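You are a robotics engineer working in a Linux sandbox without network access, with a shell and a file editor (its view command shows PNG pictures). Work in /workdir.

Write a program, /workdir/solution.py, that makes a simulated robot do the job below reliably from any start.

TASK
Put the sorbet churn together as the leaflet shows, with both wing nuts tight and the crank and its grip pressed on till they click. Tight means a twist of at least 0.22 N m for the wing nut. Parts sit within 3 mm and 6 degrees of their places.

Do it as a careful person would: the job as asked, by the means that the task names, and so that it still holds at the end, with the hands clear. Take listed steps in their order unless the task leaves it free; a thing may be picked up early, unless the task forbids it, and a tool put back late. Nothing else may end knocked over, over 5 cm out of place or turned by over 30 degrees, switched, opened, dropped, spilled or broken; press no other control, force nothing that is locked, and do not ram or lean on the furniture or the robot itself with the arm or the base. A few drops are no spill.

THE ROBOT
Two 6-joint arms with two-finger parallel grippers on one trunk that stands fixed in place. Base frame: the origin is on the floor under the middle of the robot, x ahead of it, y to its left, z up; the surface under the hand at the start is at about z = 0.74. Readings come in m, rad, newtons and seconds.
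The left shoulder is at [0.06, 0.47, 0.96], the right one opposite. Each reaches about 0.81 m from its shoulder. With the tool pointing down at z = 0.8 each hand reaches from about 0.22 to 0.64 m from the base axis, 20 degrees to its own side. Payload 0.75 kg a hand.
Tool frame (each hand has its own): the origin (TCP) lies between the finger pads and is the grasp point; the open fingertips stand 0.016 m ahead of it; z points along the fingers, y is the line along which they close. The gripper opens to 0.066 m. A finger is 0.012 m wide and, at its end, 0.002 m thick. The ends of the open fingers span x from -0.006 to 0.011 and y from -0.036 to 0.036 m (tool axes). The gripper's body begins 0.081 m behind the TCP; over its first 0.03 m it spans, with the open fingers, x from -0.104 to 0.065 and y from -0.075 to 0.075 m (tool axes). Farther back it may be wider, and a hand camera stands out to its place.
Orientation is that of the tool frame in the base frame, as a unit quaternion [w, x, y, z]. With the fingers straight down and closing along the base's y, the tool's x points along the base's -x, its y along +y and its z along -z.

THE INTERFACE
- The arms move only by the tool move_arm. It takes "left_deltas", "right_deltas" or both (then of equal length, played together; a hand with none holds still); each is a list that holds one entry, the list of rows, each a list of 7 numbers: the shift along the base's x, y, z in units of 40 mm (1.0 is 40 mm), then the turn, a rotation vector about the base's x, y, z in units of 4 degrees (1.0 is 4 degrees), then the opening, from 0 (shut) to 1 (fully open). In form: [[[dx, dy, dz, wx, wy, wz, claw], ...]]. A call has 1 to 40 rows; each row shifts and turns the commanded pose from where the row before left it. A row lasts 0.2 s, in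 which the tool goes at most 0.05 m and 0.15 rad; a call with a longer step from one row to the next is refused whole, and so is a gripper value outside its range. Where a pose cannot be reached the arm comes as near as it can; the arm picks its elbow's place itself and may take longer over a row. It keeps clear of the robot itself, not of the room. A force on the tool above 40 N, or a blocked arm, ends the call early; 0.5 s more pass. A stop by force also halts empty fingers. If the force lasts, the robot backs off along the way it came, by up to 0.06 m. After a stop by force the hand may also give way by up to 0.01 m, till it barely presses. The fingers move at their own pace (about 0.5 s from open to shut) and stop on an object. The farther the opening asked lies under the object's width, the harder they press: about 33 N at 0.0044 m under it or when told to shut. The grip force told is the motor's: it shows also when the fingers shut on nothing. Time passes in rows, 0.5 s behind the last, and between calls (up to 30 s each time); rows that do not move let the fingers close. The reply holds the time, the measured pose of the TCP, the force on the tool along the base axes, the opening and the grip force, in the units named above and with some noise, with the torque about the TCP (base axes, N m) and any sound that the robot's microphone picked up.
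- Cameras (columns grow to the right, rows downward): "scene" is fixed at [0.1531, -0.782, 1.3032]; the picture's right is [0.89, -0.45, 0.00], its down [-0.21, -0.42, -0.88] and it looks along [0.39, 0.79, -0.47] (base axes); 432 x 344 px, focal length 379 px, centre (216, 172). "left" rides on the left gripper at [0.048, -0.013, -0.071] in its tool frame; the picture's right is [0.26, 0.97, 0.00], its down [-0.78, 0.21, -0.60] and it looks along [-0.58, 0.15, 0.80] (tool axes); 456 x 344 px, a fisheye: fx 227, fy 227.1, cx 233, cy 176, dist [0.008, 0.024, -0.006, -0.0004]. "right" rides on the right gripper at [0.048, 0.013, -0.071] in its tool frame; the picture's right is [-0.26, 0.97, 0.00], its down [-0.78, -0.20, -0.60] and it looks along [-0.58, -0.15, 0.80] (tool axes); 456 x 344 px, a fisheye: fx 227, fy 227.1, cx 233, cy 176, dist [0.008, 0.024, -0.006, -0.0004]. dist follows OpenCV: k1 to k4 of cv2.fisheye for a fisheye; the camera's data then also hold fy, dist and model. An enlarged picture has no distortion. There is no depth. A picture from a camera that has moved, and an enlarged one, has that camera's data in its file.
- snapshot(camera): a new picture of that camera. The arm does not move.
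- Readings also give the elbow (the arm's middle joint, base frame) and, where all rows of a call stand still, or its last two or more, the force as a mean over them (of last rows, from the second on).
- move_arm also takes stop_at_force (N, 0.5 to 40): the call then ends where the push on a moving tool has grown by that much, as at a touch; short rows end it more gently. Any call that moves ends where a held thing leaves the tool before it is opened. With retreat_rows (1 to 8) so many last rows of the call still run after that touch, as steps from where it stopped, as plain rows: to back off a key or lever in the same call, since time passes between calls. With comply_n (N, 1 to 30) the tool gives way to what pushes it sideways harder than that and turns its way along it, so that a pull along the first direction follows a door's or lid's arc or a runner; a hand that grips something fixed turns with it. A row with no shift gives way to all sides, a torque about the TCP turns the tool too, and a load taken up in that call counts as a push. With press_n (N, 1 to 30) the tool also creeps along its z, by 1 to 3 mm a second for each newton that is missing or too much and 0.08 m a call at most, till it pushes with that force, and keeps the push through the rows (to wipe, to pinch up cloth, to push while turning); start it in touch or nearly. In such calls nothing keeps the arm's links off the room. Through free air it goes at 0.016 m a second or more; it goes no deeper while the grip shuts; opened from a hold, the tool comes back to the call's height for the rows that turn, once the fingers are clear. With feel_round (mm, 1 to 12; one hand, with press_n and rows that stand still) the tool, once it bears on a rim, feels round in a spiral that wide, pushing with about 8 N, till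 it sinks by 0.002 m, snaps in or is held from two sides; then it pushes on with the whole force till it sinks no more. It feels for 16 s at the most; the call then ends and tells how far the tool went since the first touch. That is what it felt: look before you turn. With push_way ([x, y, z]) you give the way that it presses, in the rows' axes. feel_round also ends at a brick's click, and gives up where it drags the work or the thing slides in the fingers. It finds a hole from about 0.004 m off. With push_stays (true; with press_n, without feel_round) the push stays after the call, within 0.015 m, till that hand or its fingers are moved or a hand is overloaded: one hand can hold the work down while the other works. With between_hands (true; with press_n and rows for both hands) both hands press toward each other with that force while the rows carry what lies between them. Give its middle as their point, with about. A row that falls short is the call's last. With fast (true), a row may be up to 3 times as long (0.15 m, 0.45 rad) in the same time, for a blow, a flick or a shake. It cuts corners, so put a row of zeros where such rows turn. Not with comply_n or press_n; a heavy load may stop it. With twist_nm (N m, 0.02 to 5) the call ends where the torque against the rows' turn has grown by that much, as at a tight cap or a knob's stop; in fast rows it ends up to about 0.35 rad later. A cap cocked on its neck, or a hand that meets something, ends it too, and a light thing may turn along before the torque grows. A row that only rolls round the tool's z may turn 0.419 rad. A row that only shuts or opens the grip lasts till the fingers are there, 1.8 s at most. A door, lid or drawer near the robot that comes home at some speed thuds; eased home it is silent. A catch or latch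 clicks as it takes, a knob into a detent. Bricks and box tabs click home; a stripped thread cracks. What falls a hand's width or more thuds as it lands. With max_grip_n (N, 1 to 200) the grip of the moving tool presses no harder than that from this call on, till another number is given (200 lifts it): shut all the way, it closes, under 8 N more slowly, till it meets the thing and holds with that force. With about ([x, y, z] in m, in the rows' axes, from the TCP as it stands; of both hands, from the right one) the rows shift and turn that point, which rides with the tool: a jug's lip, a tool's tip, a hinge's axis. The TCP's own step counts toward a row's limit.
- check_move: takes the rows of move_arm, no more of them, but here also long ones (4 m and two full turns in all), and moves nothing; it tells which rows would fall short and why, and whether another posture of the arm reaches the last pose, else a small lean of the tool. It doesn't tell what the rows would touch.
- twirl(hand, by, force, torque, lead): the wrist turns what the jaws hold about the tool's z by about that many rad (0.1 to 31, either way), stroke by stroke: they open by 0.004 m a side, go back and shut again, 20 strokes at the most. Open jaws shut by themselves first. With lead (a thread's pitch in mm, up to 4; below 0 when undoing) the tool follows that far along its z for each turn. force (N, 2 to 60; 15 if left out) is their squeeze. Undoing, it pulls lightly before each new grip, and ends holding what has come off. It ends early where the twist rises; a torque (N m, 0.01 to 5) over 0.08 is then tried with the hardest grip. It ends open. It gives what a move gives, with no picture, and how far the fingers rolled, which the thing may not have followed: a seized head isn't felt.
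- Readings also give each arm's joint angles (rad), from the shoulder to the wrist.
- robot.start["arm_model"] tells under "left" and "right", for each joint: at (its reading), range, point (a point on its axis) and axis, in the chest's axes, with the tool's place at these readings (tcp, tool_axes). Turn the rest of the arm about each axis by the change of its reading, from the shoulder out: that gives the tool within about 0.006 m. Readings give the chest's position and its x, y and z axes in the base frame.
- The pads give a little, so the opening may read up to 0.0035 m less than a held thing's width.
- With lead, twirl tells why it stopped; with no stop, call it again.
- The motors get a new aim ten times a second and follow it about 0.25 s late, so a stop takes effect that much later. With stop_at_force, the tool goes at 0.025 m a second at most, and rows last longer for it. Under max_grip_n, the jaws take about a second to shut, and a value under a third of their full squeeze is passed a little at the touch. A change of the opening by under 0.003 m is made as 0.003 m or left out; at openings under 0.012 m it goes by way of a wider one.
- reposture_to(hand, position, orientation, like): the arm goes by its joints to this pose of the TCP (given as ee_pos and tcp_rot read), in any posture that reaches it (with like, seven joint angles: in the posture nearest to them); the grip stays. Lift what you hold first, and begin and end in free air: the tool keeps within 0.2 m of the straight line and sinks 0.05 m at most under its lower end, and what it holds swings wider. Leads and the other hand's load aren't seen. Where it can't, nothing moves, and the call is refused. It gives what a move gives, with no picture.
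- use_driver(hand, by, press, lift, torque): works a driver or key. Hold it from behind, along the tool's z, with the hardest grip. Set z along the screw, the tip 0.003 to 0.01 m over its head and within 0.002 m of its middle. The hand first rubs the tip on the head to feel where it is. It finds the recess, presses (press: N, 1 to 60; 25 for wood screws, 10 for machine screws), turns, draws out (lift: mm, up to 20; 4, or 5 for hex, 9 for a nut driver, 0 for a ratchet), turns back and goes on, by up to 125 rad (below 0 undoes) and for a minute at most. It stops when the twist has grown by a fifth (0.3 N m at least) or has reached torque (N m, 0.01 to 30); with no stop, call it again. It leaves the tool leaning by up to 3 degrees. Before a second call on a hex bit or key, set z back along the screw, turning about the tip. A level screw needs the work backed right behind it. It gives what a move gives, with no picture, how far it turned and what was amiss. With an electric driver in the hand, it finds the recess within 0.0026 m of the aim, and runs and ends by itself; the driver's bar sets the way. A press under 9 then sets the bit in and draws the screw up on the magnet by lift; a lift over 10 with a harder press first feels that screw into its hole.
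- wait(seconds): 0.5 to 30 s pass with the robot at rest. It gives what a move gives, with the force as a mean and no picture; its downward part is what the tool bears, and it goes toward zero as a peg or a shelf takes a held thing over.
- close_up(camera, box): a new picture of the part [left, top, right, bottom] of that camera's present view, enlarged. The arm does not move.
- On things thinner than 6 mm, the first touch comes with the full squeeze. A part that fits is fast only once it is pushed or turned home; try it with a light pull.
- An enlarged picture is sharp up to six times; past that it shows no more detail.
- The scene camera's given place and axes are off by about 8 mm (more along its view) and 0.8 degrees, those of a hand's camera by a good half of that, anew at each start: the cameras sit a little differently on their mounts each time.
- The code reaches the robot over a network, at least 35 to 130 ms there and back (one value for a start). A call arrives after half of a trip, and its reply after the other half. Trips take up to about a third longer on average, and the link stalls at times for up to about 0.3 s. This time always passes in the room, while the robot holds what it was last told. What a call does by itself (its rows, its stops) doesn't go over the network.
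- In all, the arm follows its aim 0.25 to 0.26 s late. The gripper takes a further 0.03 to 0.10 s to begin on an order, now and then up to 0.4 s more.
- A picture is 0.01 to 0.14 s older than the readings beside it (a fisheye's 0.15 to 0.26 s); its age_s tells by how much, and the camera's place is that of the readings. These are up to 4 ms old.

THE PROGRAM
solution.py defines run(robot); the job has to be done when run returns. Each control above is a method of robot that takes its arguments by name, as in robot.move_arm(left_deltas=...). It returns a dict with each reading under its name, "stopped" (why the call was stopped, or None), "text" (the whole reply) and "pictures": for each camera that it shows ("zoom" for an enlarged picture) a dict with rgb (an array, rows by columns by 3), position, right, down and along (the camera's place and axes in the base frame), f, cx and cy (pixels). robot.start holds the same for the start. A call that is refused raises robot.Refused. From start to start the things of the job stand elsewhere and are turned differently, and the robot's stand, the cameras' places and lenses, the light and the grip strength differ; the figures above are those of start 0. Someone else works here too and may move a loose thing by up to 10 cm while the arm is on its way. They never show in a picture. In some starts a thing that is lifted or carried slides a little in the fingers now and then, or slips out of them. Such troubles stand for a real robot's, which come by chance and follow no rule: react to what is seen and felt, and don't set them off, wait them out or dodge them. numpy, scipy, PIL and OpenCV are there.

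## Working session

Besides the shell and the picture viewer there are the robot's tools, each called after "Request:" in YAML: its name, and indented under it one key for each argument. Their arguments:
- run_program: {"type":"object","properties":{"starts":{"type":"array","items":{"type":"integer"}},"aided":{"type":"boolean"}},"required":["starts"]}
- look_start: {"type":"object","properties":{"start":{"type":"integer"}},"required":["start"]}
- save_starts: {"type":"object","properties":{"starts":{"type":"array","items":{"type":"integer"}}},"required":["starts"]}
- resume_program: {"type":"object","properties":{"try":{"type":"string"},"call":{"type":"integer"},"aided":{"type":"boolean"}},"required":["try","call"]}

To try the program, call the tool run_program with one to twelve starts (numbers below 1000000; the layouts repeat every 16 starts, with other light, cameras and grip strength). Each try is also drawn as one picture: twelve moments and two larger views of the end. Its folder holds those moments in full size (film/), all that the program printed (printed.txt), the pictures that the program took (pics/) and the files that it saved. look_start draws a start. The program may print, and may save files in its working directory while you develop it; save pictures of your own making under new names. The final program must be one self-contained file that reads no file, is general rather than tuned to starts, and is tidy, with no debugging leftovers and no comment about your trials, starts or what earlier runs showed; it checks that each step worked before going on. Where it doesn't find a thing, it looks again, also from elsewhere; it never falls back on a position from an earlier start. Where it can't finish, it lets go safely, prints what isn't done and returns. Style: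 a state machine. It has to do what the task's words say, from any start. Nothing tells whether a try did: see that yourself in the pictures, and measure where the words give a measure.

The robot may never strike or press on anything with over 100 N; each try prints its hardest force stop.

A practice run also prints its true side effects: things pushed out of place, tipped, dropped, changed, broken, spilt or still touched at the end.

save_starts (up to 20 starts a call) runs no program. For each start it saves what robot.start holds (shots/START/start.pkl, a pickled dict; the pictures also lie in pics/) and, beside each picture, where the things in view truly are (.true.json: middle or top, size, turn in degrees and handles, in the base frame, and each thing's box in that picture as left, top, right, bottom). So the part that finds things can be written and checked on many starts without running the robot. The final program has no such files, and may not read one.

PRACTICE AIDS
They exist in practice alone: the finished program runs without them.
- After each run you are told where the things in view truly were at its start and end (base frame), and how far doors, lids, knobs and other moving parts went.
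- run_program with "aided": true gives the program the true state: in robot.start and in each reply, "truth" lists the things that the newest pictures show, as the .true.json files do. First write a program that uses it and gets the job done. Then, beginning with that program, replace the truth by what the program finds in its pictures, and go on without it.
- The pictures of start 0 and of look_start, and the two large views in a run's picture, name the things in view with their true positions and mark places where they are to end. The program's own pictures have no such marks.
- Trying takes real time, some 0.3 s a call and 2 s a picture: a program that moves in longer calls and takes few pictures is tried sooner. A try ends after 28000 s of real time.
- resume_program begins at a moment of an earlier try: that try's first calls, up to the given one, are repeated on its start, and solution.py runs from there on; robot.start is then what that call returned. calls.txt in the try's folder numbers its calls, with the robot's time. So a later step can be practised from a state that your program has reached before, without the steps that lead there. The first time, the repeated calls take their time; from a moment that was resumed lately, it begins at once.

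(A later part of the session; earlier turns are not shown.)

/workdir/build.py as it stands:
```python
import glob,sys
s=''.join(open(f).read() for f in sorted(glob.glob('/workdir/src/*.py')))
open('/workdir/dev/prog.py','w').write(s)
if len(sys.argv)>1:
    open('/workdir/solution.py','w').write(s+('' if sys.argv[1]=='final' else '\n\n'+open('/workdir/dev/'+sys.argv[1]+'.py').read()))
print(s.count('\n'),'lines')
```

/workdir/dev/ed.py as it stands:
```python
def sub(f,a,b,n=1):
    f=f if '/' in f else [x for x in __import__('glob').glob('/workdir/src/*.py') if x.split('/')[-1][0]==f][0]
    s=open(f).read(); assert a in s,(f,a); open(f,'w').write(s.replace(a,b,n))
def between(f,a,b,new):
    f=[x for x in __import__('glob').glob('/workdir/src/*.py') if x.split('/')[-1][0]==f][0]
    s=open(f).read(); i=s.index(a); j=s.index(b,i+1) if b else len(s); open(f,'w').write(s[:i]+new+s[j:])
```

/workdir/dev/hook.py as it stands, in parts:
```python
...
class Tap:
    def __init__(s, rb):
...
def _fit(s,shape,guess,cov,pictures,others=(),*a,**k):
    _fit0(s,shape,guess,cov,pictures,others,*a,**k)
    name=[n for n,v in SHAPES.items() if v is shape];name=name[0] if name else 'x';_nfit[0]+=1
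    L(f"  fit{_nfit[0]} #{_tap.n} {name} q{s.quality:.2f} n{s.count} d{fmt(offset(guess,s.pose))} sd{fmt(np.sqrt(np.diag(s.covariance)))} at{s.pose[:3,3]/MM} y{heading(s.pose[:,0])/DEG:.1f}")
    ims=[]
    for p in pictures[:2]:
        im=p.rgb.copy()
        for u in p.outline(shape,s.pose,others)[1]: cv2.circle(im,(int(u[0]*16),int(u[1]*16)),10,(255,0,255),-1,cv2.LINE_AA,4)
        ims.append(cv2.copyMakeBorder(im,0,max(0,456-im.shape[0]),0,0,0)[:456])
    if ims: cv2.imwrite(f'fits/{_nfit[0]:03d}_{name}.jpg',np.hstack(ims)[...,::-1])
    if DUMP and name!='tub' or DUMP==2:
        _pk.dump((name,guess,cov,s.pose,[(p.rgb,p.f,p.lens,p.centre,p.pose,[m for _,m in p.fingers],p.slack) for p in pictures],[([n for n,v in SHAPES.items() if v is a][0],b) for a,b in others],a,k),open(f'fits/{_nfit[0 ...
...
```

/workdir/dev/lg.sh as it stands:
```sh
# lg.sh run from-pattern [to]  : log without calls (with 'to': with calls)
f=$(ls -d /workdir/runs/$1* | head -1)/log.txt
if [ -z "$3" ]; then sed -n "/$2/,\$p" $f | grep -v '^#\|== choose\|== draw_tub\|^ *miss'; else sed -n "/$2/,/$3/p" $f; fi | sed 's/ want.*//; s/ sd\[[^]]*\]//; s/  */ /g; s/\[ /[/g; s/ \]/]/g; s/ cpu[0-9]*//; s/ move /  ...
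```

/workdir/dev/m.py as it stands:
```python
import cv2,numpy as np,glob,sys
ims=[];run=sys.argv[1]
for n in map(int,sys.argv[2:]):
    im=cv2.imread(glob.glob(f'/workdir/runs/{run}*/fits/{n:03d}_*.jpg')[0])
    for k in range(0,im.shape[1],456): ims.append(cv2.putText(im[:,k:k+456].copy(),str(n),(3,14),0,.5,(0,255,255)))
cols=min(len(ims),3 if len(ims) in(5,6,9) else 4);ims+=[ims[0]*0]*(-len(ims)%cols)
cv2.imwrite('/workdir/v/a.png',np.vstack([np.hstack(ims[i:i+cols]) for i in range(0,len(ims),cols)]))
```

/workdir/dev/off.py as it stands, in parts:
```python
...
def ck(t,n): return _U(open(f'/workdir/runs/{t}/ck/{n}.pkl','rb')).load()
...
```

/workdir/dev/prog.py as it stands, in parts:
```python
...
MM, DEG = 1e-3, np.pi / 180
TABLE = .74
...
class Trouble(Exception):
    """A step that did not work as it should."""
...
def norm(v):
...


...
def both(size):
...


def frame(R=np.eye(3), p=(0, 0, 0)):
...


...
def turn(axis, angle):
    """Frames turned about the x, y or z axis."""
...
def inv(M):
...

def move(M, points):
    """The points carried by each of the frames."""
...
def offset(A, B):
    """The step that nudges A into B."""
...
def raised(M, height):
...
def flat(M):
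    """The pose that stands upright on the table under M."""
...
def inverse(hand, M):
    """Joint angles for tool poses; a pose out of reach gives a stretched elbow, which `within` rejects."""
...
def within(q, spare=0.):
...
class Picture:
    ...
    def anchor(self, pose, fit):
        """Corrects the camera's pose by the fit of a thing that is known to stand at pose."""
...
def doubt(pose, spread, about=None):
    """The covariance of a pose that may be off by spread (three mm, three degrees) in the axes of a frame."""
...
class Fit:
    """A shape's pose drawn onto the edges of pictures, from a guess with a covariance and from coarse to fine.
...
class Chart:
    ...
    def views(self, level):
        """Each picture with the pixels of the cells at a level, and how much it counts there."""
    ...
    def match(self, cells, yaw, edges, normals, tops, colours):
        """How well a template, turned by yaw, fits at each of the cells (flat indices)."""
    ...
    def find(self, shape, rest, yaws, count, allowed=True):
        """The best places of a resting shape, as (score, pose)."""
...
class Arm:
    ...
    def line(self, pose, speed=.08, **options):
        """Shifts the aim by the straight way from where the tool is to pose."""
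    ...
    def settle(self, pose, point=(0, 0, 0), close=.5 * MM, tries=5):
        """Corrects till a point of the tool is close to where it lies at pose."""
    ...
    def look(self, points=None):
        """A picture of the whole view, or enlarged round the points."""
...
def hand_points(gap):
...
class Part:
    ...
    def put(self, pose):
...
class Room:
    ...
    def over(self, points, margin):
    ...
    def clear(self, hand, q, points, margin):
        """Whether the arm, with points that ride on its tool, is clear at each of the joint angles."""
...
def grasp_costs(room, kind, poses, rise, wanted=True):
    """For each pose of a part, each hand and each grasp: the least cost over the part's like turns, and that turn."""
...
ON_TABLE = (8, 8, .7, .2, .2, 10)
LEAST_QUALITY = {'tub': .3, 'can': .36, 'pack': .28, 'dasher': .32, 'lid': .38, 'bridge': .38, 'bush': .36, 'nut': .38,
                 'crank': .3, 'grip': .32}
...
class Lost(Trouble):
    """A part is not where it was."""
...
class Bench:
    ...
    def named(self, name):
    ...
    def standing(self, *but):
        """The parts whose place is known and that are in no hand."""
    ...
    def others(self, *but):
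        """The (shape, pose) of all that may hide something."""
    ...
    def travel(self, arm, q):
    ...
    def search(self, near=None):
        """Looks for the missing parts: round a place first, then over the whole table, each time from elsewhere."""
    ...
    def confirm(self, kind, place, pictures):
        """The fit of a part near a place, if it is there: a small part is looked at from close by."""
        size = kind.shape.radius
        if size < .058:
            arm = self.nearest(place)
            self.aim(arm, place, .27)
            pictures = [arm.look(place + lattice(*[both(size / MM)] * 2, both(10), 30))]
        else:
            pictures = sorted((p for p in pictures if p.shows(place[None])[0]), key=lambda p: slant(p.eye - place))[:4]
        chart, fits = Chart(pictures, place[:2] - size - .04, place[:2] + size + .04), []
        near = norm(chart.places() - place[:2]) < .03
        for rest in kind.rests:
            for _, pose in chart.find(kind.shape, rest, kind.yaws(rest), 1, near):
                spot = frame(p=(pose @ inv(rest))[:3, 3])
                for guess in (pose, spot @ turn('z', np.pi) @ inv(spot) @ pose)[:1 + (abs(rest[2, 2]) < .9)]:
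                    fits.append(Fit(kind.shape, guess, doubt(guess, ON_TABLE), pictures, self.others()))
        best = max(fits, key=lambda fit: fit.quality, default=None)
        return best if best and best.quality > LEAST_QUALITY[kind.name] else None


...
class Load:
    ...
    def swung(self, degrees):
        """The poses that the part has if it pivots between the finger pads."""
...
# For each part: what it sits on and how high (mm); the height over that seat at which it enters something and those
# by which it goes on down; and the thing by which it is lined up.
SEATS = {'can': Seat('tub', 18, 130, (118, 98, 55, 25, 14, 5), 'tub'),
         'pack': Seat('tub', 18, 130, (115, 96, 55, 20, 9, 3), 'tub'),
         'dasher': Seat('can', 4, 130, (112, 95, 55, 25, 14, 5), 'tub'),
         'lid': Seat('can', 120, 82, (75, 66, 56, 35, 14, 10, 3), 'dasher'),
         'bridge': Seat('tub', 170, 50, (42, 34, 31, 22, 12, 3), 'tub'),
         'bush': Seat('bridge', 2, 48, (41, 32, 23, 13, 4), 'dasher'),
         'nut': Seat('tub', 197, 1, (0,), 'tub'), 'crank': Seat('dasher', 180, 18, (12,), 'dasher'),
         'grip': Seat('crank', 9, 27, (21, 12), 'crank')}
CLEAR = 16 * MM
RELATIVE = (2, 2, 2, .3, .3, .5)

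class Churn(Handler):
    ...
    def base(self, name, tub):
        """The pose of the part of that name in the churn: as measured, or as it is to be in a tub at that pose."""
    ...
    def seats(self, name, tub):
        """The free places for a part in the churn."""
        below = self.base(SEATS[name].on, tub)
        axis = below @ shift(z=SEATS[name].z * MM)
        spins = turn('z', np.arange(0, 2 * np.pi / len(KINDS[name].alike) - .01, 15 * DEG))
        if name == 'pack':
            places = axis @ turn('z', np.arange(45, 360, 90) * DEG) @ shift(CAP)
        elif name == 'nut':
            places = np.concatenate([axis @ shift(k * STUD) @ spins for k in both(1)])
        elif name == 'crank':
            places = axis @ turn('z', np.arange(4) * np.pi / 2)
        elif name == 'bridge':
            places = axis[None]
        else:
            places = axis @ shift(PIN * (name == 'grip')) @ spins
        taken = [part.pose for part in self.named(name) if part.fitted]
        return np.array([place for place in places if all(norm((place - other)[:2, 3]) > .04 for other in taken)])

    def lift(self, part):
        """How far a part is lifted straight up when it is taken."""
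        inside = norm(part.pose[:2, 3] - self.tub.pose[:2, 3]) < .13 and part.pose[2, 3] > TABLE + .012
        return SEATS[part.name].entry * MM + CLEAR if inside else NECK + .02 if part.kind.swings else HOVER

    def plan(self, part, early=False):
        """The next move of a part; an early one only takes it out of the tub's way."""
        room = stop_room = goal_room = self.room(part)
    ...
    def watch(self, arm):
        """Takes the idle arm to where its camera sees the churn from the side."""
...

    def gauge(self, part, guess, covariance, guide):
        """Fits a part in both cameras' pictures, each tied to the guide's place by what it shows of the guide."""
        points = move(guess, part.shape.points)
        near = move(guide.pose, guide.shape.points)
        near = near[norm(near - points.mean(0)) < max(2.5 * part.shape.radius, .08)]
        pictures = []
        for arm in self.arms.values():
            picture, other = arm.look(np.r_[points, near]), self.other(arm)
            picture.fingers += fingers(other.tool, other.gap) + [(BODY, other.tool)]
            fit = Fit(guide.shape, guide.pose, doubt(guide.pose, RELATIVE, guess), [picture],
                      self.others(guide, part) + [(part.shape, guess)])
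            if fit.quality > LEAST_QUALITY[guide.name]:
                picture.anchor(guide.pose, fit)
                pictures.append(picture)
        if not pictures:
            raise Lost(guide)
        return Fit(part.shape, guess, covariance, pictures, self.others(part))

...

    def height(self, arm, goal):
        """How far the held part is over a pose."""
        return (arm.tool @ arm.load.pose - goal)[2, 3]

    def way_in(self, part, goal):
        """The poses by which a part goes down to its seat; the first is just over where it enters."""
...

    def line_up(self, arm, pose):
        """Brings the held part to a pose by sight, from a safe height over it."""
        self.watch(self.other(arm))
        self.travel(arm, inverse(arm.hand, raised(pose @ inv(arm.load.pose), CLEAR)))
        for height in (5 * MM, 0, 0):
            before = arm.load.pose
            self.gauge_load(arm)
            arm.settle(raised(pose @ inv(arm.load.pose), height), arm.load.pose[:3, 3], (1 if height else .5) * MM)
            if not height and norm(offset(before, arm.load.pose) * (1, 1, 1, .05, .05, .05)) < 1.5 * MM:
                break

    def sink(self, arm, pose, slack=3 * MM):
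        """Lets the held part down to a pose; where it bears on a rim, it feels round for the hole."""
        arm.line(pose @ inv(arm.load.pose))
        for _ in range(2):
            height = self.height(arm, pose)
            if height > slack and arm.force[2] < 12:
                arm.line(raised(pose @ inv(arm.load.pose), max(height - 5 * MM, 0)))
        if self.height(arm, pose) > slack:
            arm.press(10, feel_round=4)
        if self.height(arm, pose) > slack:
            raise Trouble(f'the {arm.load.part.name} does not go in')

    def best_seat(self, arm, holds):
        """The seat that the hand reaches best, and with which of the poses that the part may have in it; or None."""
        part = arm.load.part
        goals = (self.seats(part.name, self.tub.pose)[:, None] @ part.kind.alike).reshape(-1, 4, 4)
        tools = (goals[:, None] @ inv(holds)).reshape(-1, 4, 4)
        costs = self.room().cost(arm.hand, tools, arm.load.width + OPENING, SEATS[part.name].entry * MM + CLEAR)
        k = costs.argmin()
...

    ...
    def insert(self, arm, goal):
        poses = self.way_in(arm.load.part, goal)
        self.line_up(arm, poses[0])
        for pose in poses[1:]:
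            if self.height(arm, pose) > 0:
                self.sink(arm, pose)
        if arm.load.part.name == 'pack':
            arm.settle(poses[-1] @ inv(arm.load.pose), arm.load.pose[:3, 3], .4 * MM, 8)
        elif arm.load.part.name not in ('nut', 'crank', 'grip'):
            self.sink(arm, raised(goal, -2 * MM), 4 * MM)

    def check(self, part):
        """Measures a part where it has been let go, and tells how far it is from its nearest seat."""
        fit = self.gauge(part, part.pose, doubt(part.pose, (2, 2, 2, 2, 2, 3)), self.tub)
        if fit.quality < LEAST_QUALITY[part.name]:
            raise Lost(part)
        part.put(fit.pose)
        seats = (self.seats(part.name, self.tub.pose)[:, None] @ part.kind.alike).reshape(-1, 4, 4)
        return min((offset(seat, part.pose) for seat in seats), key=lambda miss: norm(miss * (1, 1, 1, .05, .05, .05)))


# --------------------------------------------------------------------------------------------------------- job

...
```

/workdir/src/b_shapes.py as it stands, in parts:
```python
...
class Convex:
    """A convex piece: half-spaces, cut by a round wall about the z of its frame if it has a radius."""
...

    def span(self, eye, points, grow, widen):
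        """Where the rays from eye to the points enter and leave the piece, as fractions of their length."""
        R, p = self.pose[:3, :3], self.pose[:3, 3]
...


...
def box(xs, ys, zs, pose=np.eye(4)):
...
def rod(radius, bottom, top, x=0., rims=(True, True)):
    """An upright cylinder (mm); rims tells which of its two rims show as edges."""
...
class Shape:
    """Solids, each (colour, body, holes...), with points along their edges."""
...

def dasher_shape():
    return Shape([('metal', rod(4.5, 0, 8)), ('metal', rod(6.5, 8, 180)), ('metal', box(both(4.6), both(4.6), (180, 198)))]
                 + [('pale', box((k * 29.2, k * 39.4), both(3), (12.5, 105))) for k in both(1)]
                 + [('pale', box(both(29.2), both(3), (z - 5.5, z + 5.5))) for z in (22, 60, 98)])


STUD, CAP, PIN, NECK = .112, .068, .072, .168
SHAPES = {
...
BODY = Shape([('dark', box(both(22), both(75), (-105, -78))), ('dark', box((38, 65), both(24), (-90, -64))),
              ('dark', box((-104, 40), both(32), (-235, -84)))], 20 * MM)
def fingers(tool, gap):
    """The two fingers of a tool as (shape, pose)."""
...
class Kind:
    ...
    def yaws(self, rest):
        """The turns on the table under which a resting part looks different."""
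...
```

```bash
cd /workdir; cat > /tmp/e.py <<'EOF'
exec(open('/workdir/dev/ed.py').read())
between('b','def dasher_shape','STUD, CAP','''def dasher_shape():
    return Shape([('metal', rod(4.5, 0, 8)), ('metal', rod(6.85, 8, 181)), ('metal', box(both(4.2), both(4.2), (181, 197.5)))]
                 + [('pale', box((k * 29.5, k * 39.5), both(6), (12.5, 106))) for k in both(1)]
                 + [('pale', box(both(29.5), both(3.5), (z - 5.7, z + 5.7))) for z in (21, 60, 99)])


''')
sub('b','''    def span(self''','''    def moved(self, M):
        piece = Convex(self.planes, self.radius, M @ self.pose)
        piece.lines, piece.circles = self.lines, self.circles
        return piece

    def span(self''')
between('h','    def gauge(self','    def height(','''    def views(self, points, part, pose):
        """Both cameras' pictures of the points, each tied to the churn by what it shows of it beside a part at pose."""
        built = [other for other in self.standing(part) if other.fitted or other is self.tub]
        back = inv(self.tub.pose)
        whole = Shape([(colour, *(piece.moved(back @ other.pose) for piece in pieces))
                       for other in built for colour, *pieces in other.shape.solids], 1.5 * MM)
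        near = move(self.tub.pose, whole.points)
        away = norm(near - points.mean(0))
        near, pictures = near[away < away.min() + .06], []
        for arm in self.arms.values():
            picture, other = arm.look(np.r_[points, near]), self.other(arm)
            picture.fingers += fingers(other.tool, other.gap) + [(BODY, other.tool)]
            fit = Fit(whole, self.tub.pose, doubt(self.tub.pose, RELATIVE, frame(p=near.mean(0))), [picture],
                      self.others(part, *built) + [(part.shape, pose)])
            if fit.quality > LEAST_QUALITY['tub']:
                picture.anchor(self.tub.pose, fit)
                pictures.append(picture)
        if not pictures:
            raise Lost(self.tub)
        return pictures

    def gauge_load(self, arm):
        """Measures the held part against the churn, and anew what it is to slide over."""
        load, tool = arm.load, arm.tool
        part, guess = load.part, tool @ load.pose
        pictures = self.views(move(guess, part.shape.points), part, guess)
        for angles in ((0,), range(-15, 16, 5)):
            fit = max((Fit(part.shape, pose, doubt(pose, (2, 2, 2, 2, 3, 3), tool), pictures, self.others(part))
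                       for pose in tool @ load.swung(angles)), key=lambda fit: fit.quality)
            if fit.quality > LEAST_QUALITY[part.name]:
                break
        else:
            raise Trouble(f'the {part.name} does not sit in the fingers as it should')
        load.pose = inv(tool) @ fit.pose
        for guide in self.named(SEATS[part.name].guide):
            fit = Fit(guide.shape, guide.pose, doubt(guide.pose, (.3, .3, .3, .3, .3, 1)), pictures, self.others(guide), 1.5 * MM)
            guide.put(fit.pose)

''')
between('h','    def line_up(','    def sink(','''    def line_up(self, arm, goal):
        """Brings the held part, by sight, to just over where it enters. Returns its seat as last measured."""
        load = arm.load
        self.watch(self.other(arm))
        self.travel(arm, inverse(arm.hand, raised(self.way_in(load.part, goal)[0] @ inv(load.pose), CLEAR)))
        for height in (5 * MM, 0, 0):
            before = load.pose
            self.gauge_load(arm)
            goal = self.nearest_seat(load.part, goal)
            pose = self.way_in(load.part, goal)[0]
            arm.settle(raised(pose @ inv(load.pose), height), load.pose[:3, 3], (1 if height else .4) * MM)
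            if not height and norm(offset(before, load.pose) * (1, 1, 1, .05, .05, .05)) < 1.2 * MM:
                break
        return goal

''')
sub('h','''        poses = self.way_in(arm.load.part, goal)
        self.line_up(arm, poses[0])
''','''        goal = self.line_up(arm, goal)
        poses = self.way_in(arm.load.part, goal)
''')
sub('h',"if arm.load.part.name == 'pack':","if arm.load.part.name in ('can', 'pack'):")
sub('h',"(118, 98, 55, 25, 14, 5), 'tub')","(118, 98, 55, 25, 14, 8, 3), None)")
sub('h',"9, 3), 'tub')","9, 3), None)")
sub('h',"25, 14, 5), 'tub')","25, 14, 5), None)")
sub('h',"12, 3), 'tub')","12, 3), None)")
sub('h',"(0,), 'tub')","(0,), None)")
sub('h',"and the thing by which it is lined up.","and the loose part over which it slides.")
sub('h',"RELATIVE = (2, 2, 2, .3, .3, .5)","RELATIVE = (3, 3, 3, .4, .4, .5)")
between('h','    def check(',None,'''    def check(self, part):
        """Measures a part where it has been let go, and tells how far it is from its nearest seat."""
        pictures = self.views(move(part.pose, part.shape.points), part, part.pose)
        tilt = .3 if part.name == 'pack' else 1.5
        fit = max((Fit(part.shape, guess, doubt(guess, (2, 2, 2, tilt, tilt, 3)), pictures, self.others(part))
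                   for guess in (self.nearest_seat(part, part.pose), part.pose)), key=lambda fit: fit.quality)
        if fit.quality < LEAST_QUALITY[part.name]:
            raise Lost(part)
        part.put(fit.pose)
        return offset(self.nearest_seat(part, part.pose), part.pose)
''')
sub('h','''        return np.array([place for place in places if all(norm((place - other)[:2, 3]) > .04 for other in taken)])
''','''        return np.array([place for place in places if all(norm((place - other)[:2, 3]) > .04 for other in taken)])

    def like_seats(self, part):
        return (self.seats(part.name, self.tub.pose)[:, None] @ part.kind.alike).reshape(-1, 4, 4)

    def nearest_seat(self, part, pose):
        seats = self.like_seats(part)
        return seats[norm(offset(seats, pose[None]) * (1, 1, 1, .05, .05, .05)).argmin()]
''')
sub('h',"goals = (self.seats(part.name, self.tub.pose)[:, None] @ part.kind.alike).reshape(-1, 4, 4)","goals = self.like_seats(part)")
sub('h','''        below = self.base(SEATS[name].on, tub)
''','''        below = self.base(SEATS[name].on, tub)
        if name != 'crank':
            below = raised(flat(below), below[2, 3] - TABLE)
''')
EOF
python3 /tmp/e.py; python3 build.py e2; sed -i "s/name=name\[0\] if name else 'x'/name=name[0] if name else 'whole'/; s/if DUMP and name!='tub' or DUMP==2/if DUMP and name not in('tub','whole')/" dev/hook.py; cat > dev/cfg.py <<'EOF'
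def stop(job): return job.state=='insert' and job.move.part.name=='nut'
def prep(job): job.mishaps=0
EOF
echo "023_start2 528" > resume.txt
```

```text
1879 lines
```

Request:
resume_program:
  try: "023_start2"
  call: 528
  aided: true

```text
start 2: the program crashed; ended at 667 s after 0 calls; force stops 0; side effects: churn lid is still touched; picture: runs/024_start2/film.png
truly, at the start (base frame, m): churn tub middle [0.518, 0.066, 0.839], turned -89.0 degrees; churn can middle [0.293, -0.095, 0.804], turned -162.0 degrees; cold pack middle [0.462, -0.13, 0.814], turned 93.0 degrees; cold pack middle [0.297, 0.035, 0.814], turned -94.0 degrees; cold pack middle [0.299, -0.192, 0.814], turned -5.0 degrees; cold pack middle [0.325, 0.171, 0.814], turned 135.0 degrees; dasher middle [0.511, 0.398, 0.747], turned -78.0 degrees; can lid middle [0.563, -0.179, 0.755], turned -173.0 degrees; churn bridge middle [0.482, 0.287, 0.749], turned -177.0 degrees; brass bush middle [0.361, -0.305, 0.751], turned -2.0 degrees; wing nut middle [0.487, -0.384, 0.751], turned -166.0 degrees; wing nut middle [0.551, -0.277, 0.751], turned 4.0 degrees; crank middle [0.477, -0.333, 0.751], turned 179.0 degrees; crank grip middle [0.618, -0.351, 0.754], turned -83.0 degrees
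truly, at the end (base frame, m): churn tub middle [0.377, -0.098, 0.839], turned -32.0 degrees; churn can middle [0.377, -0.098, 0.822], turned -164.0 degrees; cold pack middle [0.44, -0.084, 0.832], turned 104.0 degrees; cold pack middle [0.317, -0.112, 0.832], turned -77.0 degrees; cold pack middle [0.394, -0.157, 0.832], turned 14.0 degrees; cold pack middle [0.364, -0.036, 0.832], turned -169.0 degrees; dasher middle [0.378, -0.099, 0.861], turned -167.0 degrees; can lid middle [0.607, -0.1, 0.81], turned -173.0 degrees; churn bridge middle [0.482, 0.287, 0.749], turned -177.0 degrees; brass bush middle [0.361, -0.305, 0.751], turned -2.0 degrees; wing nut middle [0.487, -0.384, 0.751], turned -166.0 degrees; wing nut middle [0.551, -0.277, 0.751], turned 4.0 degrees; crank middle [0.477, -0.333, 0.751], turned 179.0 degrees; crank grip middle [0.618, -0.351, 0.754], turned -83.0 degrees; sorbet churn leaflet middle [0.786, -0.185, 0.873], turned -96.0 degrees
Traceback (most recent call last):
  File "solution.py", line 1884, in run
    robot,job=begin(robot)
              ~~~~~^^^^^^^
  File "<string>", line 54, in begin
  File "solution.py", line 1115, in __init__
    super().__init__(f'the {part.name} is not where it was')
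                            ^^^^^^^^^
AttributeError: 'str' object has no attribute 'name'
```

```bash
cd /workdir; cat >> dev/hook.py <<'EOF'
_l0=Lost.__init__
Lost.__init__=lambda s,p,*a: Trouble.__init__(s,p) if isinstance(p,str) else _l0(s,p,*a)
EOF
cat >> dev/off.py <<'EOF'
_l0=Lost.__init__
Lost.__init__=lambda s,p,*a: Trouble.__init__(s,p) if isinstance(p,str) else _l0(s,p,*a)
EOF
```

```text
(no output)
```

Request:
resume_program:
  try: "023_start2"
  call: 528
  aided: true

```text
start 2: the program ran to its end; ended at 714 s after 27 calls; force stops 0; side effects: none; picture: runs/025_start2/film.png
truly, at the start (base frame, m): churn tub middle [0.518, 0.066, 0.839], turned -89.0 degrees; churn can middle [0.293, -0.095, 0.804], turned -162.0 degrees; cold pack middle [0.462, -0.13, 0.814], turned 93.0 degrees; cold pack middle [0.297, 0.035, 0.814], turned -94.0 degrees; cold pack middle [0.299, -0.192, 0.814], turned -5.0 degrees; cold pack middle [0.325, 0.171, 0.814], turned 135.0 degrees; dasher middle [0.511, 0.398, 0.747], turned -78.0 degrees; can lid middle [0.563, -0.179, 0.755], turned -173.0 degrees; churn bridge middle [0.482, 0.287, 0.749], turned -177.0 degrees; brass bush middle [0.361, -0.305, 0.751], turned -2.0 degrees; wing nut middle [0.487, -0.384, 0.751], turned -166.0 degrees; wing nut middle [0.551, -0.277, 0.751], turned 4.0 degrees; crank middle [0.477, -0.333, 0.751], turned 179.0 degrees; crank grip middle [0.618, -0.351, 0.754], turned -83.0 degrees
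truly, at the end (base frame, m): churn tub middle [0.377, -0.098, 0.839], turned -32.0 degrees; churn can middle [0.377, -0.099, 0.822], turned -162.0 degrees; cold pack middle [0.44, -0.084, 0.832], turned 104.0 degrees; cold pack middle [0.317, -0.112, 0.832], turned -77.0 degrees; cold pack middle [0.394, -0.157, 0.832], turned 14.0 degrees; cold pack middle [0.364, -0.036, 0.832], turned -169.0 degrees; dasher middle [0.377, -0.099, 0.861], turned -166.0 degrees; can lid middle [0.376, -0.099, 0.893], turned 125.0 degrees; churn bridge middle [0.482, 0.287, 0.749], turned -177.0 degrees; brass bush middle [0.361, -0.305, 0.751], turned -2.0 degrees; wing nut middle [0.487, -0.384, 0.751], turned -166.0 degrees; wing nut middle [0.551, -0.277, 0.751], turned 4.0 degrees; crank middle [0.477, -0.333, 0.751], turned 179.0 degrees; crank grip middle [0.618, -0.351, 0.754], turned -83.0 degrees
height -0.07710904924496109
miss [-1.9 -1.1 -0.2 -0.  -0.4 -0. ]
choose: no hand can move the bridge
choose: no hand can move the bridge
choose: no hand can move the bridge
choose: no hand can move the bridge
choose: no hand can move the bridge
choose: no hand can move the bridge
```

```bash
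cd /workdir; sh dev/lg.sh 025_start2 '== insert' '== choose'; cat > /tmp/t.py <<'EOF'
exec(open('/workdir/dev/off.py').read())
job=ck('025_start2',555);b=job.churn;p=b.named('bridge')[0]
room=b.room(p)
c,t=grasp_costs(room,p.kind,p.pose[None],b.lift(p));print(c.reshape(6,-1))
c,t=grasp_costs(room,p.kind,b.seats('bridge',b.tub.pose),.066);print(c.min(0).reshape(6,-1))
EOF
python3 /tmp/t.py
```

```text
== insert #528
#529 t671 l n19 d[147.5 -509.7 -23.6] p[349.4 167.2 1126.6] F[-3.3 2.7 0.8] gap66.0 
#530 t676 r n20 d[-239.7 6 162.5] p[372.5 -97.3 1020.1] F[0.0 2.8 3.5] gap28.0 
 fit1 #532 whole q0.51 n196 d[-0.7 0.8 0.5 0.1 0.1 0.2] at[376.1 -96 740.3] y148.9
 fit2 #534 whole q0.53 n414 d[-0.9 2 0.4 0.5 0.2 0.6] at[375.9 -94.7 740.1] y149.2
 fit3 #534 lid q0.60 n513 d[0.9 0.2 -1.3 0 -0.9 0.1] at[381.3 -92.3 988.2] y-61.4
 fit4 #534 dasher q0.43 n203 d[0 -0.3 -0.2 0.5 0.1 0] at[379.2 -98.6 763] y13.2
#535 t680 r n2 d[-1.5 -8.2 -6.1] p[371.6 -103.1 1003.8] F[7.2 13.9 -0.2] gap28.0  miss[-1.5 0.4 -1.8 0.4 -0.1 -0]
#536 t681 r n1 d[-3 1.9 -1.4] p[369.7 -103.8 1001.9] F[8.8 12.9 0.2] gap28.0  miss[0.4 1.1 0.1 -0.1 -0.2 0.3]
 fit5 #538 whole q0.46 n161 d[-0.2 1.2 0.8 0.6 0 0.2] at[376.6 -95.5 740.6] y148.8
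 fit6 #539 whole q0.54 n259 d[-2.5 6.7 3.2 0.5 0.3 0] at[374.4 -90 742.9] y148.6
 fit7 #539 lid q0.56 n707 d[-0.2 0.8 0.5 0.5 -0.2 -0.1] at[377.3 -96.9 970.2] y-61.9
 fit8 #539 dasher q0.40 n202 d[-0.1 0.1 0 -0.1 0 -0.2] at[379.1 -98.5 763] y13.0
#540 t684 r n1 d[4.1 1.6 -13.7] p[370.2 -103.2 995.4] F[-6.0 -9.5 -2.7] gap28.0  miss[0.1 0.3 1.1 -0.1 0 0.3]
#541 t685 r n1 d[-0.8 -2.3 -15.2] p[370.2 -103 984.9] F[0.4 1.9 5.7] gap28.0  miss[0.2 0 -0.4 0 0.2 -0.2]
#542 t686 r n1 d[0.1 -0.2 -9.3] p[370.3 -104.4 975] F[0.1 1.9 4.6] gap28.0  miss[0.1 1.3 0.6 0 -0.2 -0.3]
#543 t687 r n1 d[-2.1 2.9 -9.4] p[370.4 -104 965.6] F[0.9 1.8 4.7] gap28.0  miss[0 0.8 0 0.2 0 0.1]
#544 t688 r n2 d[-0.1 0.2 -20.8] p[370 -102.7 945.6] F[0.7 1.6 5.2] gap28.0  miss[0.5 -0.8 -0.9 0.3 0.1 -0.1]
#545 t689 r n2 d[2.6 -3 -21.7] p[370.1 -103.7 923.1] F[0.5 1.5 4.0] gap28.0  miss[0.6 0.1 0.8 -0.2 0 -0.1]
#546 t690 r n1 d[0.6 0.7 -2.7] p[370.7 -103.8 921.3] F[-0.1 0.7 4.0] gap28.0  miss[0 0.2 -1.4 -0.1 -0.1 -0.2]
#547 t690 r n1 d[-1.6 0.8 -8.9] p[372.1 -103.9 915.1] F[0.0 1.4 8.9] gap28.0  miss[-1.4 0.2 -2.2 0 0.5 0.3]
#548 t691 r n1 d[-0.2 -1.2 -7.4] p[372.2 -101.6 913.5] F[-2.0 0.1 13.4] gap28.0  miss[-1.4 -2.1 -5.5 -1.1 0.6 -0.2]
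#549 t708 r {'press_n': 10 'push_way': [0 0 -1] 'feel_round': 4} n5 d[0 0 0] p[368.7 -107.4 910] F[6.2 7.5 10.3] gap28.0 ['the right tool went since the first touch: [-0.0034 -0.0059 -0.0036
== let_go #549
#550 t709 r n1 d[0 0 0] p[367.7 -107.5 909.7] F[3.5 6.2 12.1] gap45.5 
#551 t711 r n6 d[-31.3 -8.7 54.9] p[336.7 -124.5 945.6] F[5.9 10.9 -3.4] gap46.0  miss[0.8 7.9 8.8 1.3 -0.9 1.5]
#552 t712 r n1 d[0 0 0] p[335.6 -125.8 945.5] F[5.0 7.6 -2.5] gap66.0 
 fit9 #554 whole q0.47 n278 d[-1.2 1.8 1.5 0.5 0.2 0.1] at[375.7 -94.9 741.2] y148.8
 fit10 #555 whole q0.45 n408 d[-1.5 3.5 1.1 0.2 0.4 -0] at[375.4 -93.2 740.8] y148.6
 fit11 #555 lid q0.58 n450 d[-1.9 -1.1 -0.2 0 -0.4 -0] at[375.8 -97.6 877.6] y-61.5
 fit12 #555 lid q0.57 n461 d[0.8 1.6 -0.1 -1.8 -1.3 -0.1] at[375.8 -97.6 877.6] y-60.2
== choose #555
[[inf inf inf inf inf inf inf inf inf inf inf inf inf inf inf inf inf inf]
 [inf inf inf inf inf inf inf inf inf inf inf inf inf inf inf inf inf inf]
 [inf inf inf inf inf inf inf inf inf inf inf inf inf inf inf inf inf inf]
 [inf inf inf inf inf inf inf inf inf inf inf inf inf inf inf inf inf inf]
 [inf inf inf inf inf inf inf inf inf inf inf inf inf inf inf inf inf inf]
 [inf inf inf inf inf inf inf inf inf inf inf inf inf inf inf inf inf inf]]
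[[1.1 0.8 0.6 0.4 0.2 0.1 0.1 0.1 0.1 0.2 0.3 0.4 0.6 0.9 1.2 1.5 inf inf]
 [inf 0.8 0.6 0.4 0.2 0.1 0.1 0.1 0.1 0.2 0.3 0.4 0.6 0.9 1.2 1.8 inf inf]
 [1.1 0.8 0.6 0.4 0.3 0.1 0.1 0.1 0.1 0.2 0.3 0.4 0.6 1.4 1.8 2.2 inf inf]
 [1.9 inf inf inf inf inf inf inf inf inf inf inf inf inf 1.8 1.6 inf inf]
 [inf inf inf inf inf inf inf inf inf inf inf inf 1.7 1.4 1.2 inf inf inf]
 [inf inf inf inf inf inf inf inf inf inf inf 1.4 1.  inf inf inf inf inf]]
```

```bash
cd /workdir; cat > /tmp/t.py <<'EOF'
exec(open('/workdir/dev/off.py').read())
job=ck('025_start2',555);b=job.churn;p=b.named('bridge')[0]
np.set_printoptions(precision=3)
print(p.pose)
room=b.room(p)
T=p.pose@p.kind.alike@p.kind.grasps[7];q=inverse('left',T);print(q,within(q,.03),room.clear('left',q,hand_points(.052),0))
EOF
python3 /tmp/t.py; grep -h 'bridge' runs/013_start2/log.txt runs/013_start0/log.txt| cut -c1-150
```

```text
[[-0.998 -0.061 -0.001  0.481]
 [-0.061  0.998  0.     0.288]
 [ 0.001  0.    -1.     0.757]
 [ 0.     0.     0.     1.   ]]
[[ 0.408  2.119  0.196 -3.141  2.314  2.673]
 [ 0.408  2.119  0.196 -3.141  2.314 -0.469]] [False False] [False False]
  fit57 #102 bridge q0.47 n828 d[-1.5 -0.3  0.6  0.   0.1  1.1] sd[0.5 0.5 0.5 0.2 0.2 0.1] at[481.  288.2 740.6] y3.4
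  fit58 #102 bridge q0.49 n608 d[ 0.3 -0.5 -1.4  0.   0.1 -1.1] sd[0.5 0.5 0.5 0.2 0.2 0.1] at[480.8 288.  756.6] y-176.5
  fit59 #102 bridge q0.27 n674 d[-1.1 -0.6 -1.2  0.2 -0.  -1.3] sd[0.7 0.5 0.6 0.2 0.2 0.1] at[478.6 300.9 756.8] y-176.5
  fit60 #102 bridge q0.20 n655 d[-0.8  1.5  0.4 -0.  -0.  -1.4] sd[0.9 0.5 0.6 0.2 0.2 0.2] at[480.4 285.  758.4] y3.3
  fit57 #102 bridge q0.57 n613 d[-0.7  0.4  0.2  0.   0.1 -0.8] sd[0.6 0.6 0.6 0.2 0.2 0.1] at[531.8 278.9 740.2] y1.5
  fit58 #102 bridge q0.61 n432 d[ 0.2 -0.4 -1.6 -0.   0.1 -0.8] sd[0.6 0.6 0.6 0.2 0.2 0.2] at[530.7 278.1 756.4] y-178.5
  fit59 #102 bridge q0.33 n458 d[ 3.4  2.6  0.3  0.1  0.  -0.6] sd[0.8 0.6 0.6 0.2 0.2 0.2] at[528.3 258.1 758.3] y1.7
  fit60 #102 bridge q0.30 n514 d[ 1.4 -1.5 -0.6  0.1 -0.  -1. ] sd[0.8 0.6 0.6 0.2 0.2 0.2] at[525.6 272.  757.4] y-178.7
```

```bash
cd /workdir; cat > /tmp/e.py <<'EOF'
exec(open('/workdir/dev/ed.py').read())
between('f',"        for rest in kind.rests:\n            for _, pose in chart.find",None,'''        for k, rest in enumerate(kind.rests):
            for _, pose in chart.find(kind.shape, rest, kind.yaws(rest), 1, near):
                spot = frame(p=(pose @ inv(rest))[:3, 3])
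                for guess in (pose, spot @ turn('z', np.pi) @ inv(spot) @ pose)[:1 + (abs(rest[2, 2]) < .9)]:
                    fit = Fit(kind.shape, guess, doubt(guess, ON_TABLE), pictures, self.others())
                    fits.append((fit.quality * (1 if k < len(kind.usual) else .8), fit))
        quality, fit = max(fits, key=lambda pair: pair[0], default=(0, None))
        return fit if quality > LEAST_QUALITY[kind.name] else None
''')
sub('h','''        elif arm.load.part.name not in ('nut', 'crank', 'grip'):
            self.sink(arm, raised(goal, -2 * MM), 4 * MM)
''','''        elif arm.load.part.name not in ('nut', 'crank', 'grip'):
            arm.line(goal @ inv(arm.load.pose))
''')
sub('h',"(75, 66, 56, 35, 14, 10, 3)","(75, 66, 56, 35, 14, 10, 4)")
EOF
python3 /tmp/e.py; python3 build.py e2; cat > dev/cfg.py <<'EOF'
def stop(job): return job.state=='insert' and job.move.part.name=='nut'
def prep(job):
    job.mishaps=0;p=job.churn.named('bridge')[0];p.put(flat(p.pose))
EOF
echo "025_start2 555" > resume.txt
```

```text
1880 lines
```

Request:
resume_program:
  try: "025_start2"
  call: 555
  aided: true

```text
start 2: the program ran to its end; ended at 757 s after 31 calls; force stops 0; side effects: none; picture: runs/026_start2/film.png
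truly, at the start (base frame, m): churn tub middle [0.518, 0.066, 0.839], turned -89.0 degrees; churn can middle [0.293, -0.095, 0.804], turned -162.0 degrees; cold pack middle [0.462, -0.13, 0.814], turned 93.0 degrees; cold pack middle [0.297, 0.035, 0.814], turned -94.0 degrees; cold pack middle [0.299, -0.192, 0.814], turned -5.0 degrees; cold pack middle [0.325, 0.171, 0.814], turned 135.0 degrees; dasher middle [0.511, 0.398, 0.747], turned -78.0 degrees; can lid middle [0.563, -0.179, 0.755], turned -173.0 degrees; churn bridge middle [0.482, 0.287, 0.749], turned -177.0 degrees; brass bush middle [0.361, -0.305, 0.751], turned -2.0 degrees; wing nut middle [0.487, -0.384, 0.751], turned -166.0 degrees; wing nut middle [0.551, -0.277, 0.751], turned 4.0 degrees; crank middle [0.477, -0.333, 0.751], turned 179.0 degrees; crank grip middle [0.618, -0.351, 0.754], turned -83.0 degrees
truly, at the end (base frame, m): churn tub middle [0.377, -0.098, 0.839], turned -32.0 degrees; churn can middle [0.377, -0.099, 0.822], turned -162.0 degrees; cold pack middle [0.44, -0.084, 0.832], turned 104.0 degrees; cold pack middle [0.317, -0.112, 0.832], turned -77.0 degrees; cold pack middle [0.394, -0.157, 0.832], turned 14.0 degrees; cold pack middle [0.364, -0.036, 0.832], turned -169.0 degrees; dasher middle [0.377, -0.099, 0.861], turned -166.0 degrees; can lid middle [0.376, -0.099, 0.893], turned 125.0 degrees; churn bridge middle [0.48, 0.288, 0.749], turned -177.0 degrees; brass bush middle [0.361, -0.305, 0.751], turned -2.0 degrees; wing nut middle [0.487, -0.384, 0.751], turned -166.0 degrees; wing nut middle [0.551, -0.277, 0.751], turned 4.0 degrees; crank middle [0.477, -0.333, 0.751], turned 179.0 degrees; crank grip middle [0.618, -0.351, 0.754], turned -83.0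 degrees; green napkin middle [0.735, 0.364, 0.761], its own corners [[0.698, 0.375, 0.741], [0.634, 0.303, 0.741], [0.805, 0.214, 0.741], [0.809, 0.458, 0.741]], 33% lying open
pick: the left arm stopped: stopped in row 6 (left hand): the held thing left the tool; the commanded pose is now the measured one
pick: the fingers did not get to the bridge
CRASH choose ValueError('Expected `matrix` to have shape (3, 3) or (N, 3, 3), got (2, 54, 3, 3)') [('cheapest_move', 1080), ('offset', 85), ('scipy.spatial.transform._rotation.Rotation.from_matrix', 1128)]
```

```bash
cd /workdir; sh dev/lg.sh 026_start2 '== pick' 'Traceback'; python3 dev/m.py 026 1 2
```

```text
== pick bridge left cost2.3 lean20/20 [480.8 288]->[376.9 -96.7] #555
#556 t718 l n20 d[201.7 130.4 -320.1] p[545.9 295.4 804.4] F[-22.7 6.5 1.8] gap52.0 
 fit1 #558 bridge q0.55 n292 d[1 0.1 0 0.3 0.1 -0.1] at[481.8 288.2 740] y-176.7
#559 t720 l n2 d[2.1 -8.9 -4.9] p[544.5 289 787] F[25.8 -7.3 -6.0] gap52.0  miss[0.9 1.6 -3 0.1 0.1 0.3]
#560 t722 l n2 d[-9 2.1 -30.8] p[541.1 290.2 771.6] F[4.9 0.2 2.4] gap52.0  miss[-1.5 0 -3.6 0.2 0.4 0.1]
#561 t722 l n1 d[-5.7 -0.2 -14] p[535.6 290.9 759.6] F[2.7 -0.9 3.8] gap52.0  miss[1.3 -0.9 0.9 -0.1 -0.1 -0.2]
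#562 t723 l n1 d[3.8 -1.7 4] p[536 290.2 759.4] F[-19.5 6.1 3.6] gap52.0  miss[0.9 -0.2 1.1 0 -0.1 0]
#563 t724 l n1 d[0 0 0] p[536.4 289.8 759.5] F[-19.7 6.4 3.6] gap35.5 
#564 t726 l n6 d[5.4 -1.7 73.3] p[538.6 288.3 811.2] F[13.1 -4.8 0.5] gap0.0 stopped in row 6 (left hand): the held thing left the tool; the commanded pose is now the measured one ['stopped 
== recover #564
#565 t727 l n1 d[0 0 0] p[538.4 288.2 810.5] F[13.2 -3.7 -0.4] gap30.0 
#566 t729 l n6 d[15.3 5.9 32.7] p[555.4 292.4 847.4] F[-23.7 6.8 0.4] gap30.0  miss[2 -2.6 14.8 -0.6 -1.5 -0.3]
#567 t734 r n22 d[-133.8 -548.3 196.3] p[203.5 -673.2 1141.3] F[1.2 -0.1 -6.1] gap66.0 
#568 t737 l n12 d[-13.5 -0.3 162.1] p[546.7 292.3 998.3] F[22.4 -11.0 3.5] gap30.0 
#571 t740 l n5 d[-68.5 -76.2 -4.2] p[477.2 216.2 994.7] F[10.1 -7.1 -1.0] gap30.0 
#574 t744 l n5 d[12 94.2 -5.2] p[488.7 308.8 991.9] F[19.1 -9.0 2.0] gap30.0 
 fit2 #576 bridge q0.45 n438 d[0.2 0.6 0.5 0 0 0.7] at[478.4 289.4 740.5] y3.0
 fit3 #576 bridge q0.45 n340 d[0.3 0 -1 0 0 0.8] at[478.5 288.8 757] y-176.9
 fit4 #576 bridge q0.26 n269 d[6.2 1.4 -0.1 0 0 0.9] at[488.8 269.2 757.9] y3.1
 fit5 #576 bridge q0.24 n292 d[5.9 -2.2 -0.2 0.1 0 2.2] at[487.8 283.5 757.8] y-175.5
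== choose #576
== pick bridge left cost2.3 lean20/20 [478.4 289.4]->[376.9 -96.7] #576
#577 t750 l n16 d[64.8 -18.4 -193.5] p[548.5 292.4 807.1] F[-23.3 6.6 1.5] gap52.0 
 fit6 #579 bridge q0.56 n303 d[1.2 -0.2 -0.8 0.2 0.2 -0] at[479.6 289.1 739.8] y2.9
#580 t752 l n2 d[-3.7 -4 -7.5] p[541.9 290 786.1] F[25.2 -7.5 -6.2] gap52.0  miss[1.3 1.2 -2.2 0.2 -0.2 0.3]
#581 t753 l n2 d[-7.2 1.7 -26.6] p[539 291.2 771.5] F[9.2 -3.7 0.8] gap52.0  miss[-1.6 -0.4 -3.6 0.3 0.4 0.2]
#582 t754 l n1 d[-10.5 1.3 -27.9] p[534.8 293.1 759.3] F[12.6 -2.6 15.1] gap51.7  miss[-0.1 -2.5 1 -0.1 -0.1 0.1]
#583 t755 l n1 d[2.5 -3.7 5.1] p[534.8 293 759.4] F[-15.1 6.7 12.4] gap51.7  miss[-0.1 -2.4 1 0 -0.2 0.1]
#584 t755 l n1 d[0.9 -2.6 5.4] p[534.8 293 759.4] F[14.0 -2.0 8.2] gap51.7  miss[-0.1 -2.4 1 0 -0.2 0.1]
#585 t756 l n1 d[1.9 -3 6.3] p[534.4 292.8 759.5] F[18.1 -3.1 2.3] gap51.5  miss[0.3 -2.2 0.9 0 0 -0.4]
#586 t757 l n1 d[0.1 -2 -3.1] p[532.5 285.5 759.4] F[-20.2 6.8 5.1] gap51.7  miss[2.2 5.1 0.9 -0.6 0.2 -0.2]
== recover #586
== choose #586
Traceback (most recent call last):
```

View /workdir/v/a.png

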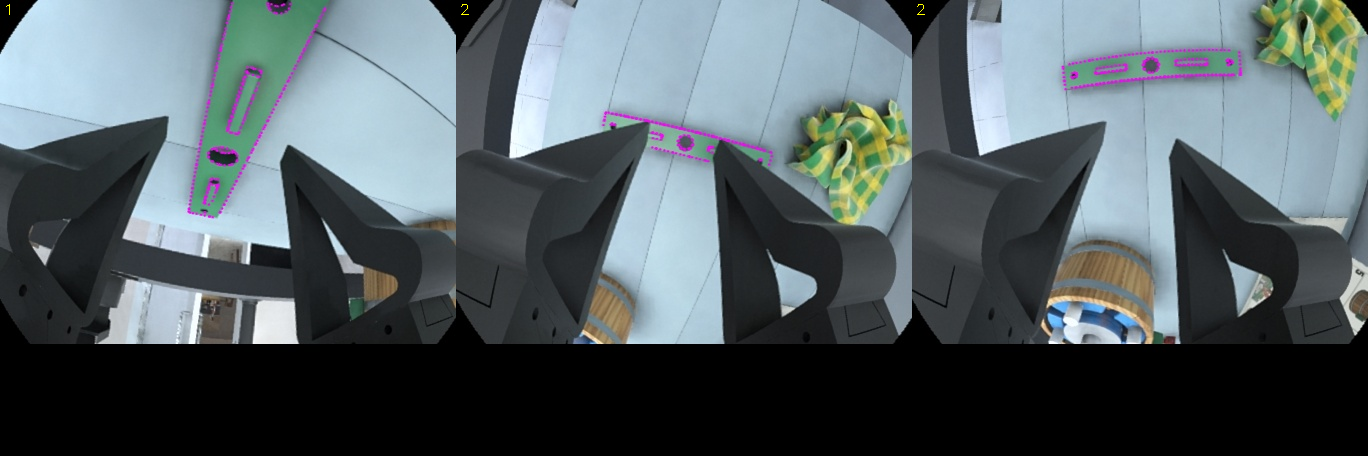

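```bash
cd /workdir; cat > dev/t31.py <<'EOF'
import re,glob,sys,numpy as np
np.set_printoptions(precision=2,suppress=True,linewidth=200)
R=[]
for f in sorted(glob.glob('/workdir/runs/*/log.txt')):
    if int(f.split('/')[-2][:3])<int(sys.argv[1]): continue
    for l in open(f):
        if l.startswith('#'):
            m=re.search(r'move (\w) .*n(\d+) d',l)
            if m: hand=m[1];n=int(m[2])
        m=re.match(r'\s+miss\[(.*)\] want\[(.*)\] got\[(.*)\] lead\[(.*)\]>\[(.*)\]',l)
        if m: R.append((hand,n,*[np.array(x.split(),float) for x in m.groups()]))
for h in 'rl':
    S=[r for r in R if r[0]==h]
    for j in range(3):
        w,g,l0=(np.array([r[k][j] for r in S]) for k in(3,4,5))
        out=f'{h} j{j}'
        for lo,hi in((.05,.15),(.15,.35),(.35,.8),(.8,3),(3,99)):
            for rev in(1,0):
                k=(abs(w)>lo)&(abs(w)<=hi)&((w*l0<0) if rev else (w*l0>0));e=((g-w)*np.sign(w))[k]
                out+=f" {'R' if rev else 's'}{len(e)}:{np.median(e) if len(e) else 0:.1f}/{e.std() if len(e) else 0:.2f}"
            out+=' |'
        print(out)
EOF
python3 dev/t31.py 16
```

```text
r j0 R11:-0.1/0.08 s19:0.0/0.08 | R12:0.0/0.11 s12:-0.1/0.14 | R3:-0.1/0.05 s9:-0.1/0.17 | R3:0.1/0.05 s5:0.0/0.17 | R0:0.0/0.00 s0:0.0/0.00 |
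r j1 R9:-0.1/0.03 s5:0.0/0.10 | R9:-0.3/0.06 s25:-0.1/0.15 | R5:-0.1/0.14 s18:-0.1/0.19 | R12:-0.2/0.18 s28:-0.1/0.26 | R12:-0.4/0.18 s3:0.0/0.12 |
r j2 R5:-0.2/0.35 s8:0.1/0.15 | R9:-0.1/0.13 s9:0.1/0.23 | R3:-0.2/0.21 s25:0.1/0.21 | R5:-0.2/0.34 s22:0.0/0.30 | R17:0.1/0.40 s21:0.1/0.37 |
l j0 R9:0.1/0.08 s10:0.1/0.10 | R12:0.2/0.18 s7:-0.2/0.36 | R7:0.2/0.06 s2:0.0/0.20 | R1:0.0/0.00 s7:-0.1/0.16 | R1:0.2/0.00 s0:0.0/0.00 |
l j1 R7:-0.1/0.05 s3:0.0/0.14 | R6:-0.4/0.16 s5:-0.2/0.25 | R4:-0.5/0.29 s9:0.0/0.21 | R2:0.4/0.10 s16:-0.1/0.20 | R15:-0.1/0.61 s5:0.0/0.53 |
l j2 R3:-0.1/0.05 s3:-0.1/0.31 | R11:0.1/0.27 s9:0.1/0.26 | R12:0.0/0.55 s6:0.0/0.21 | R2:0.6/0.45 s13:0.3/0.28 | R8:0.2/0.48 s12:0.2/0.57 |
```

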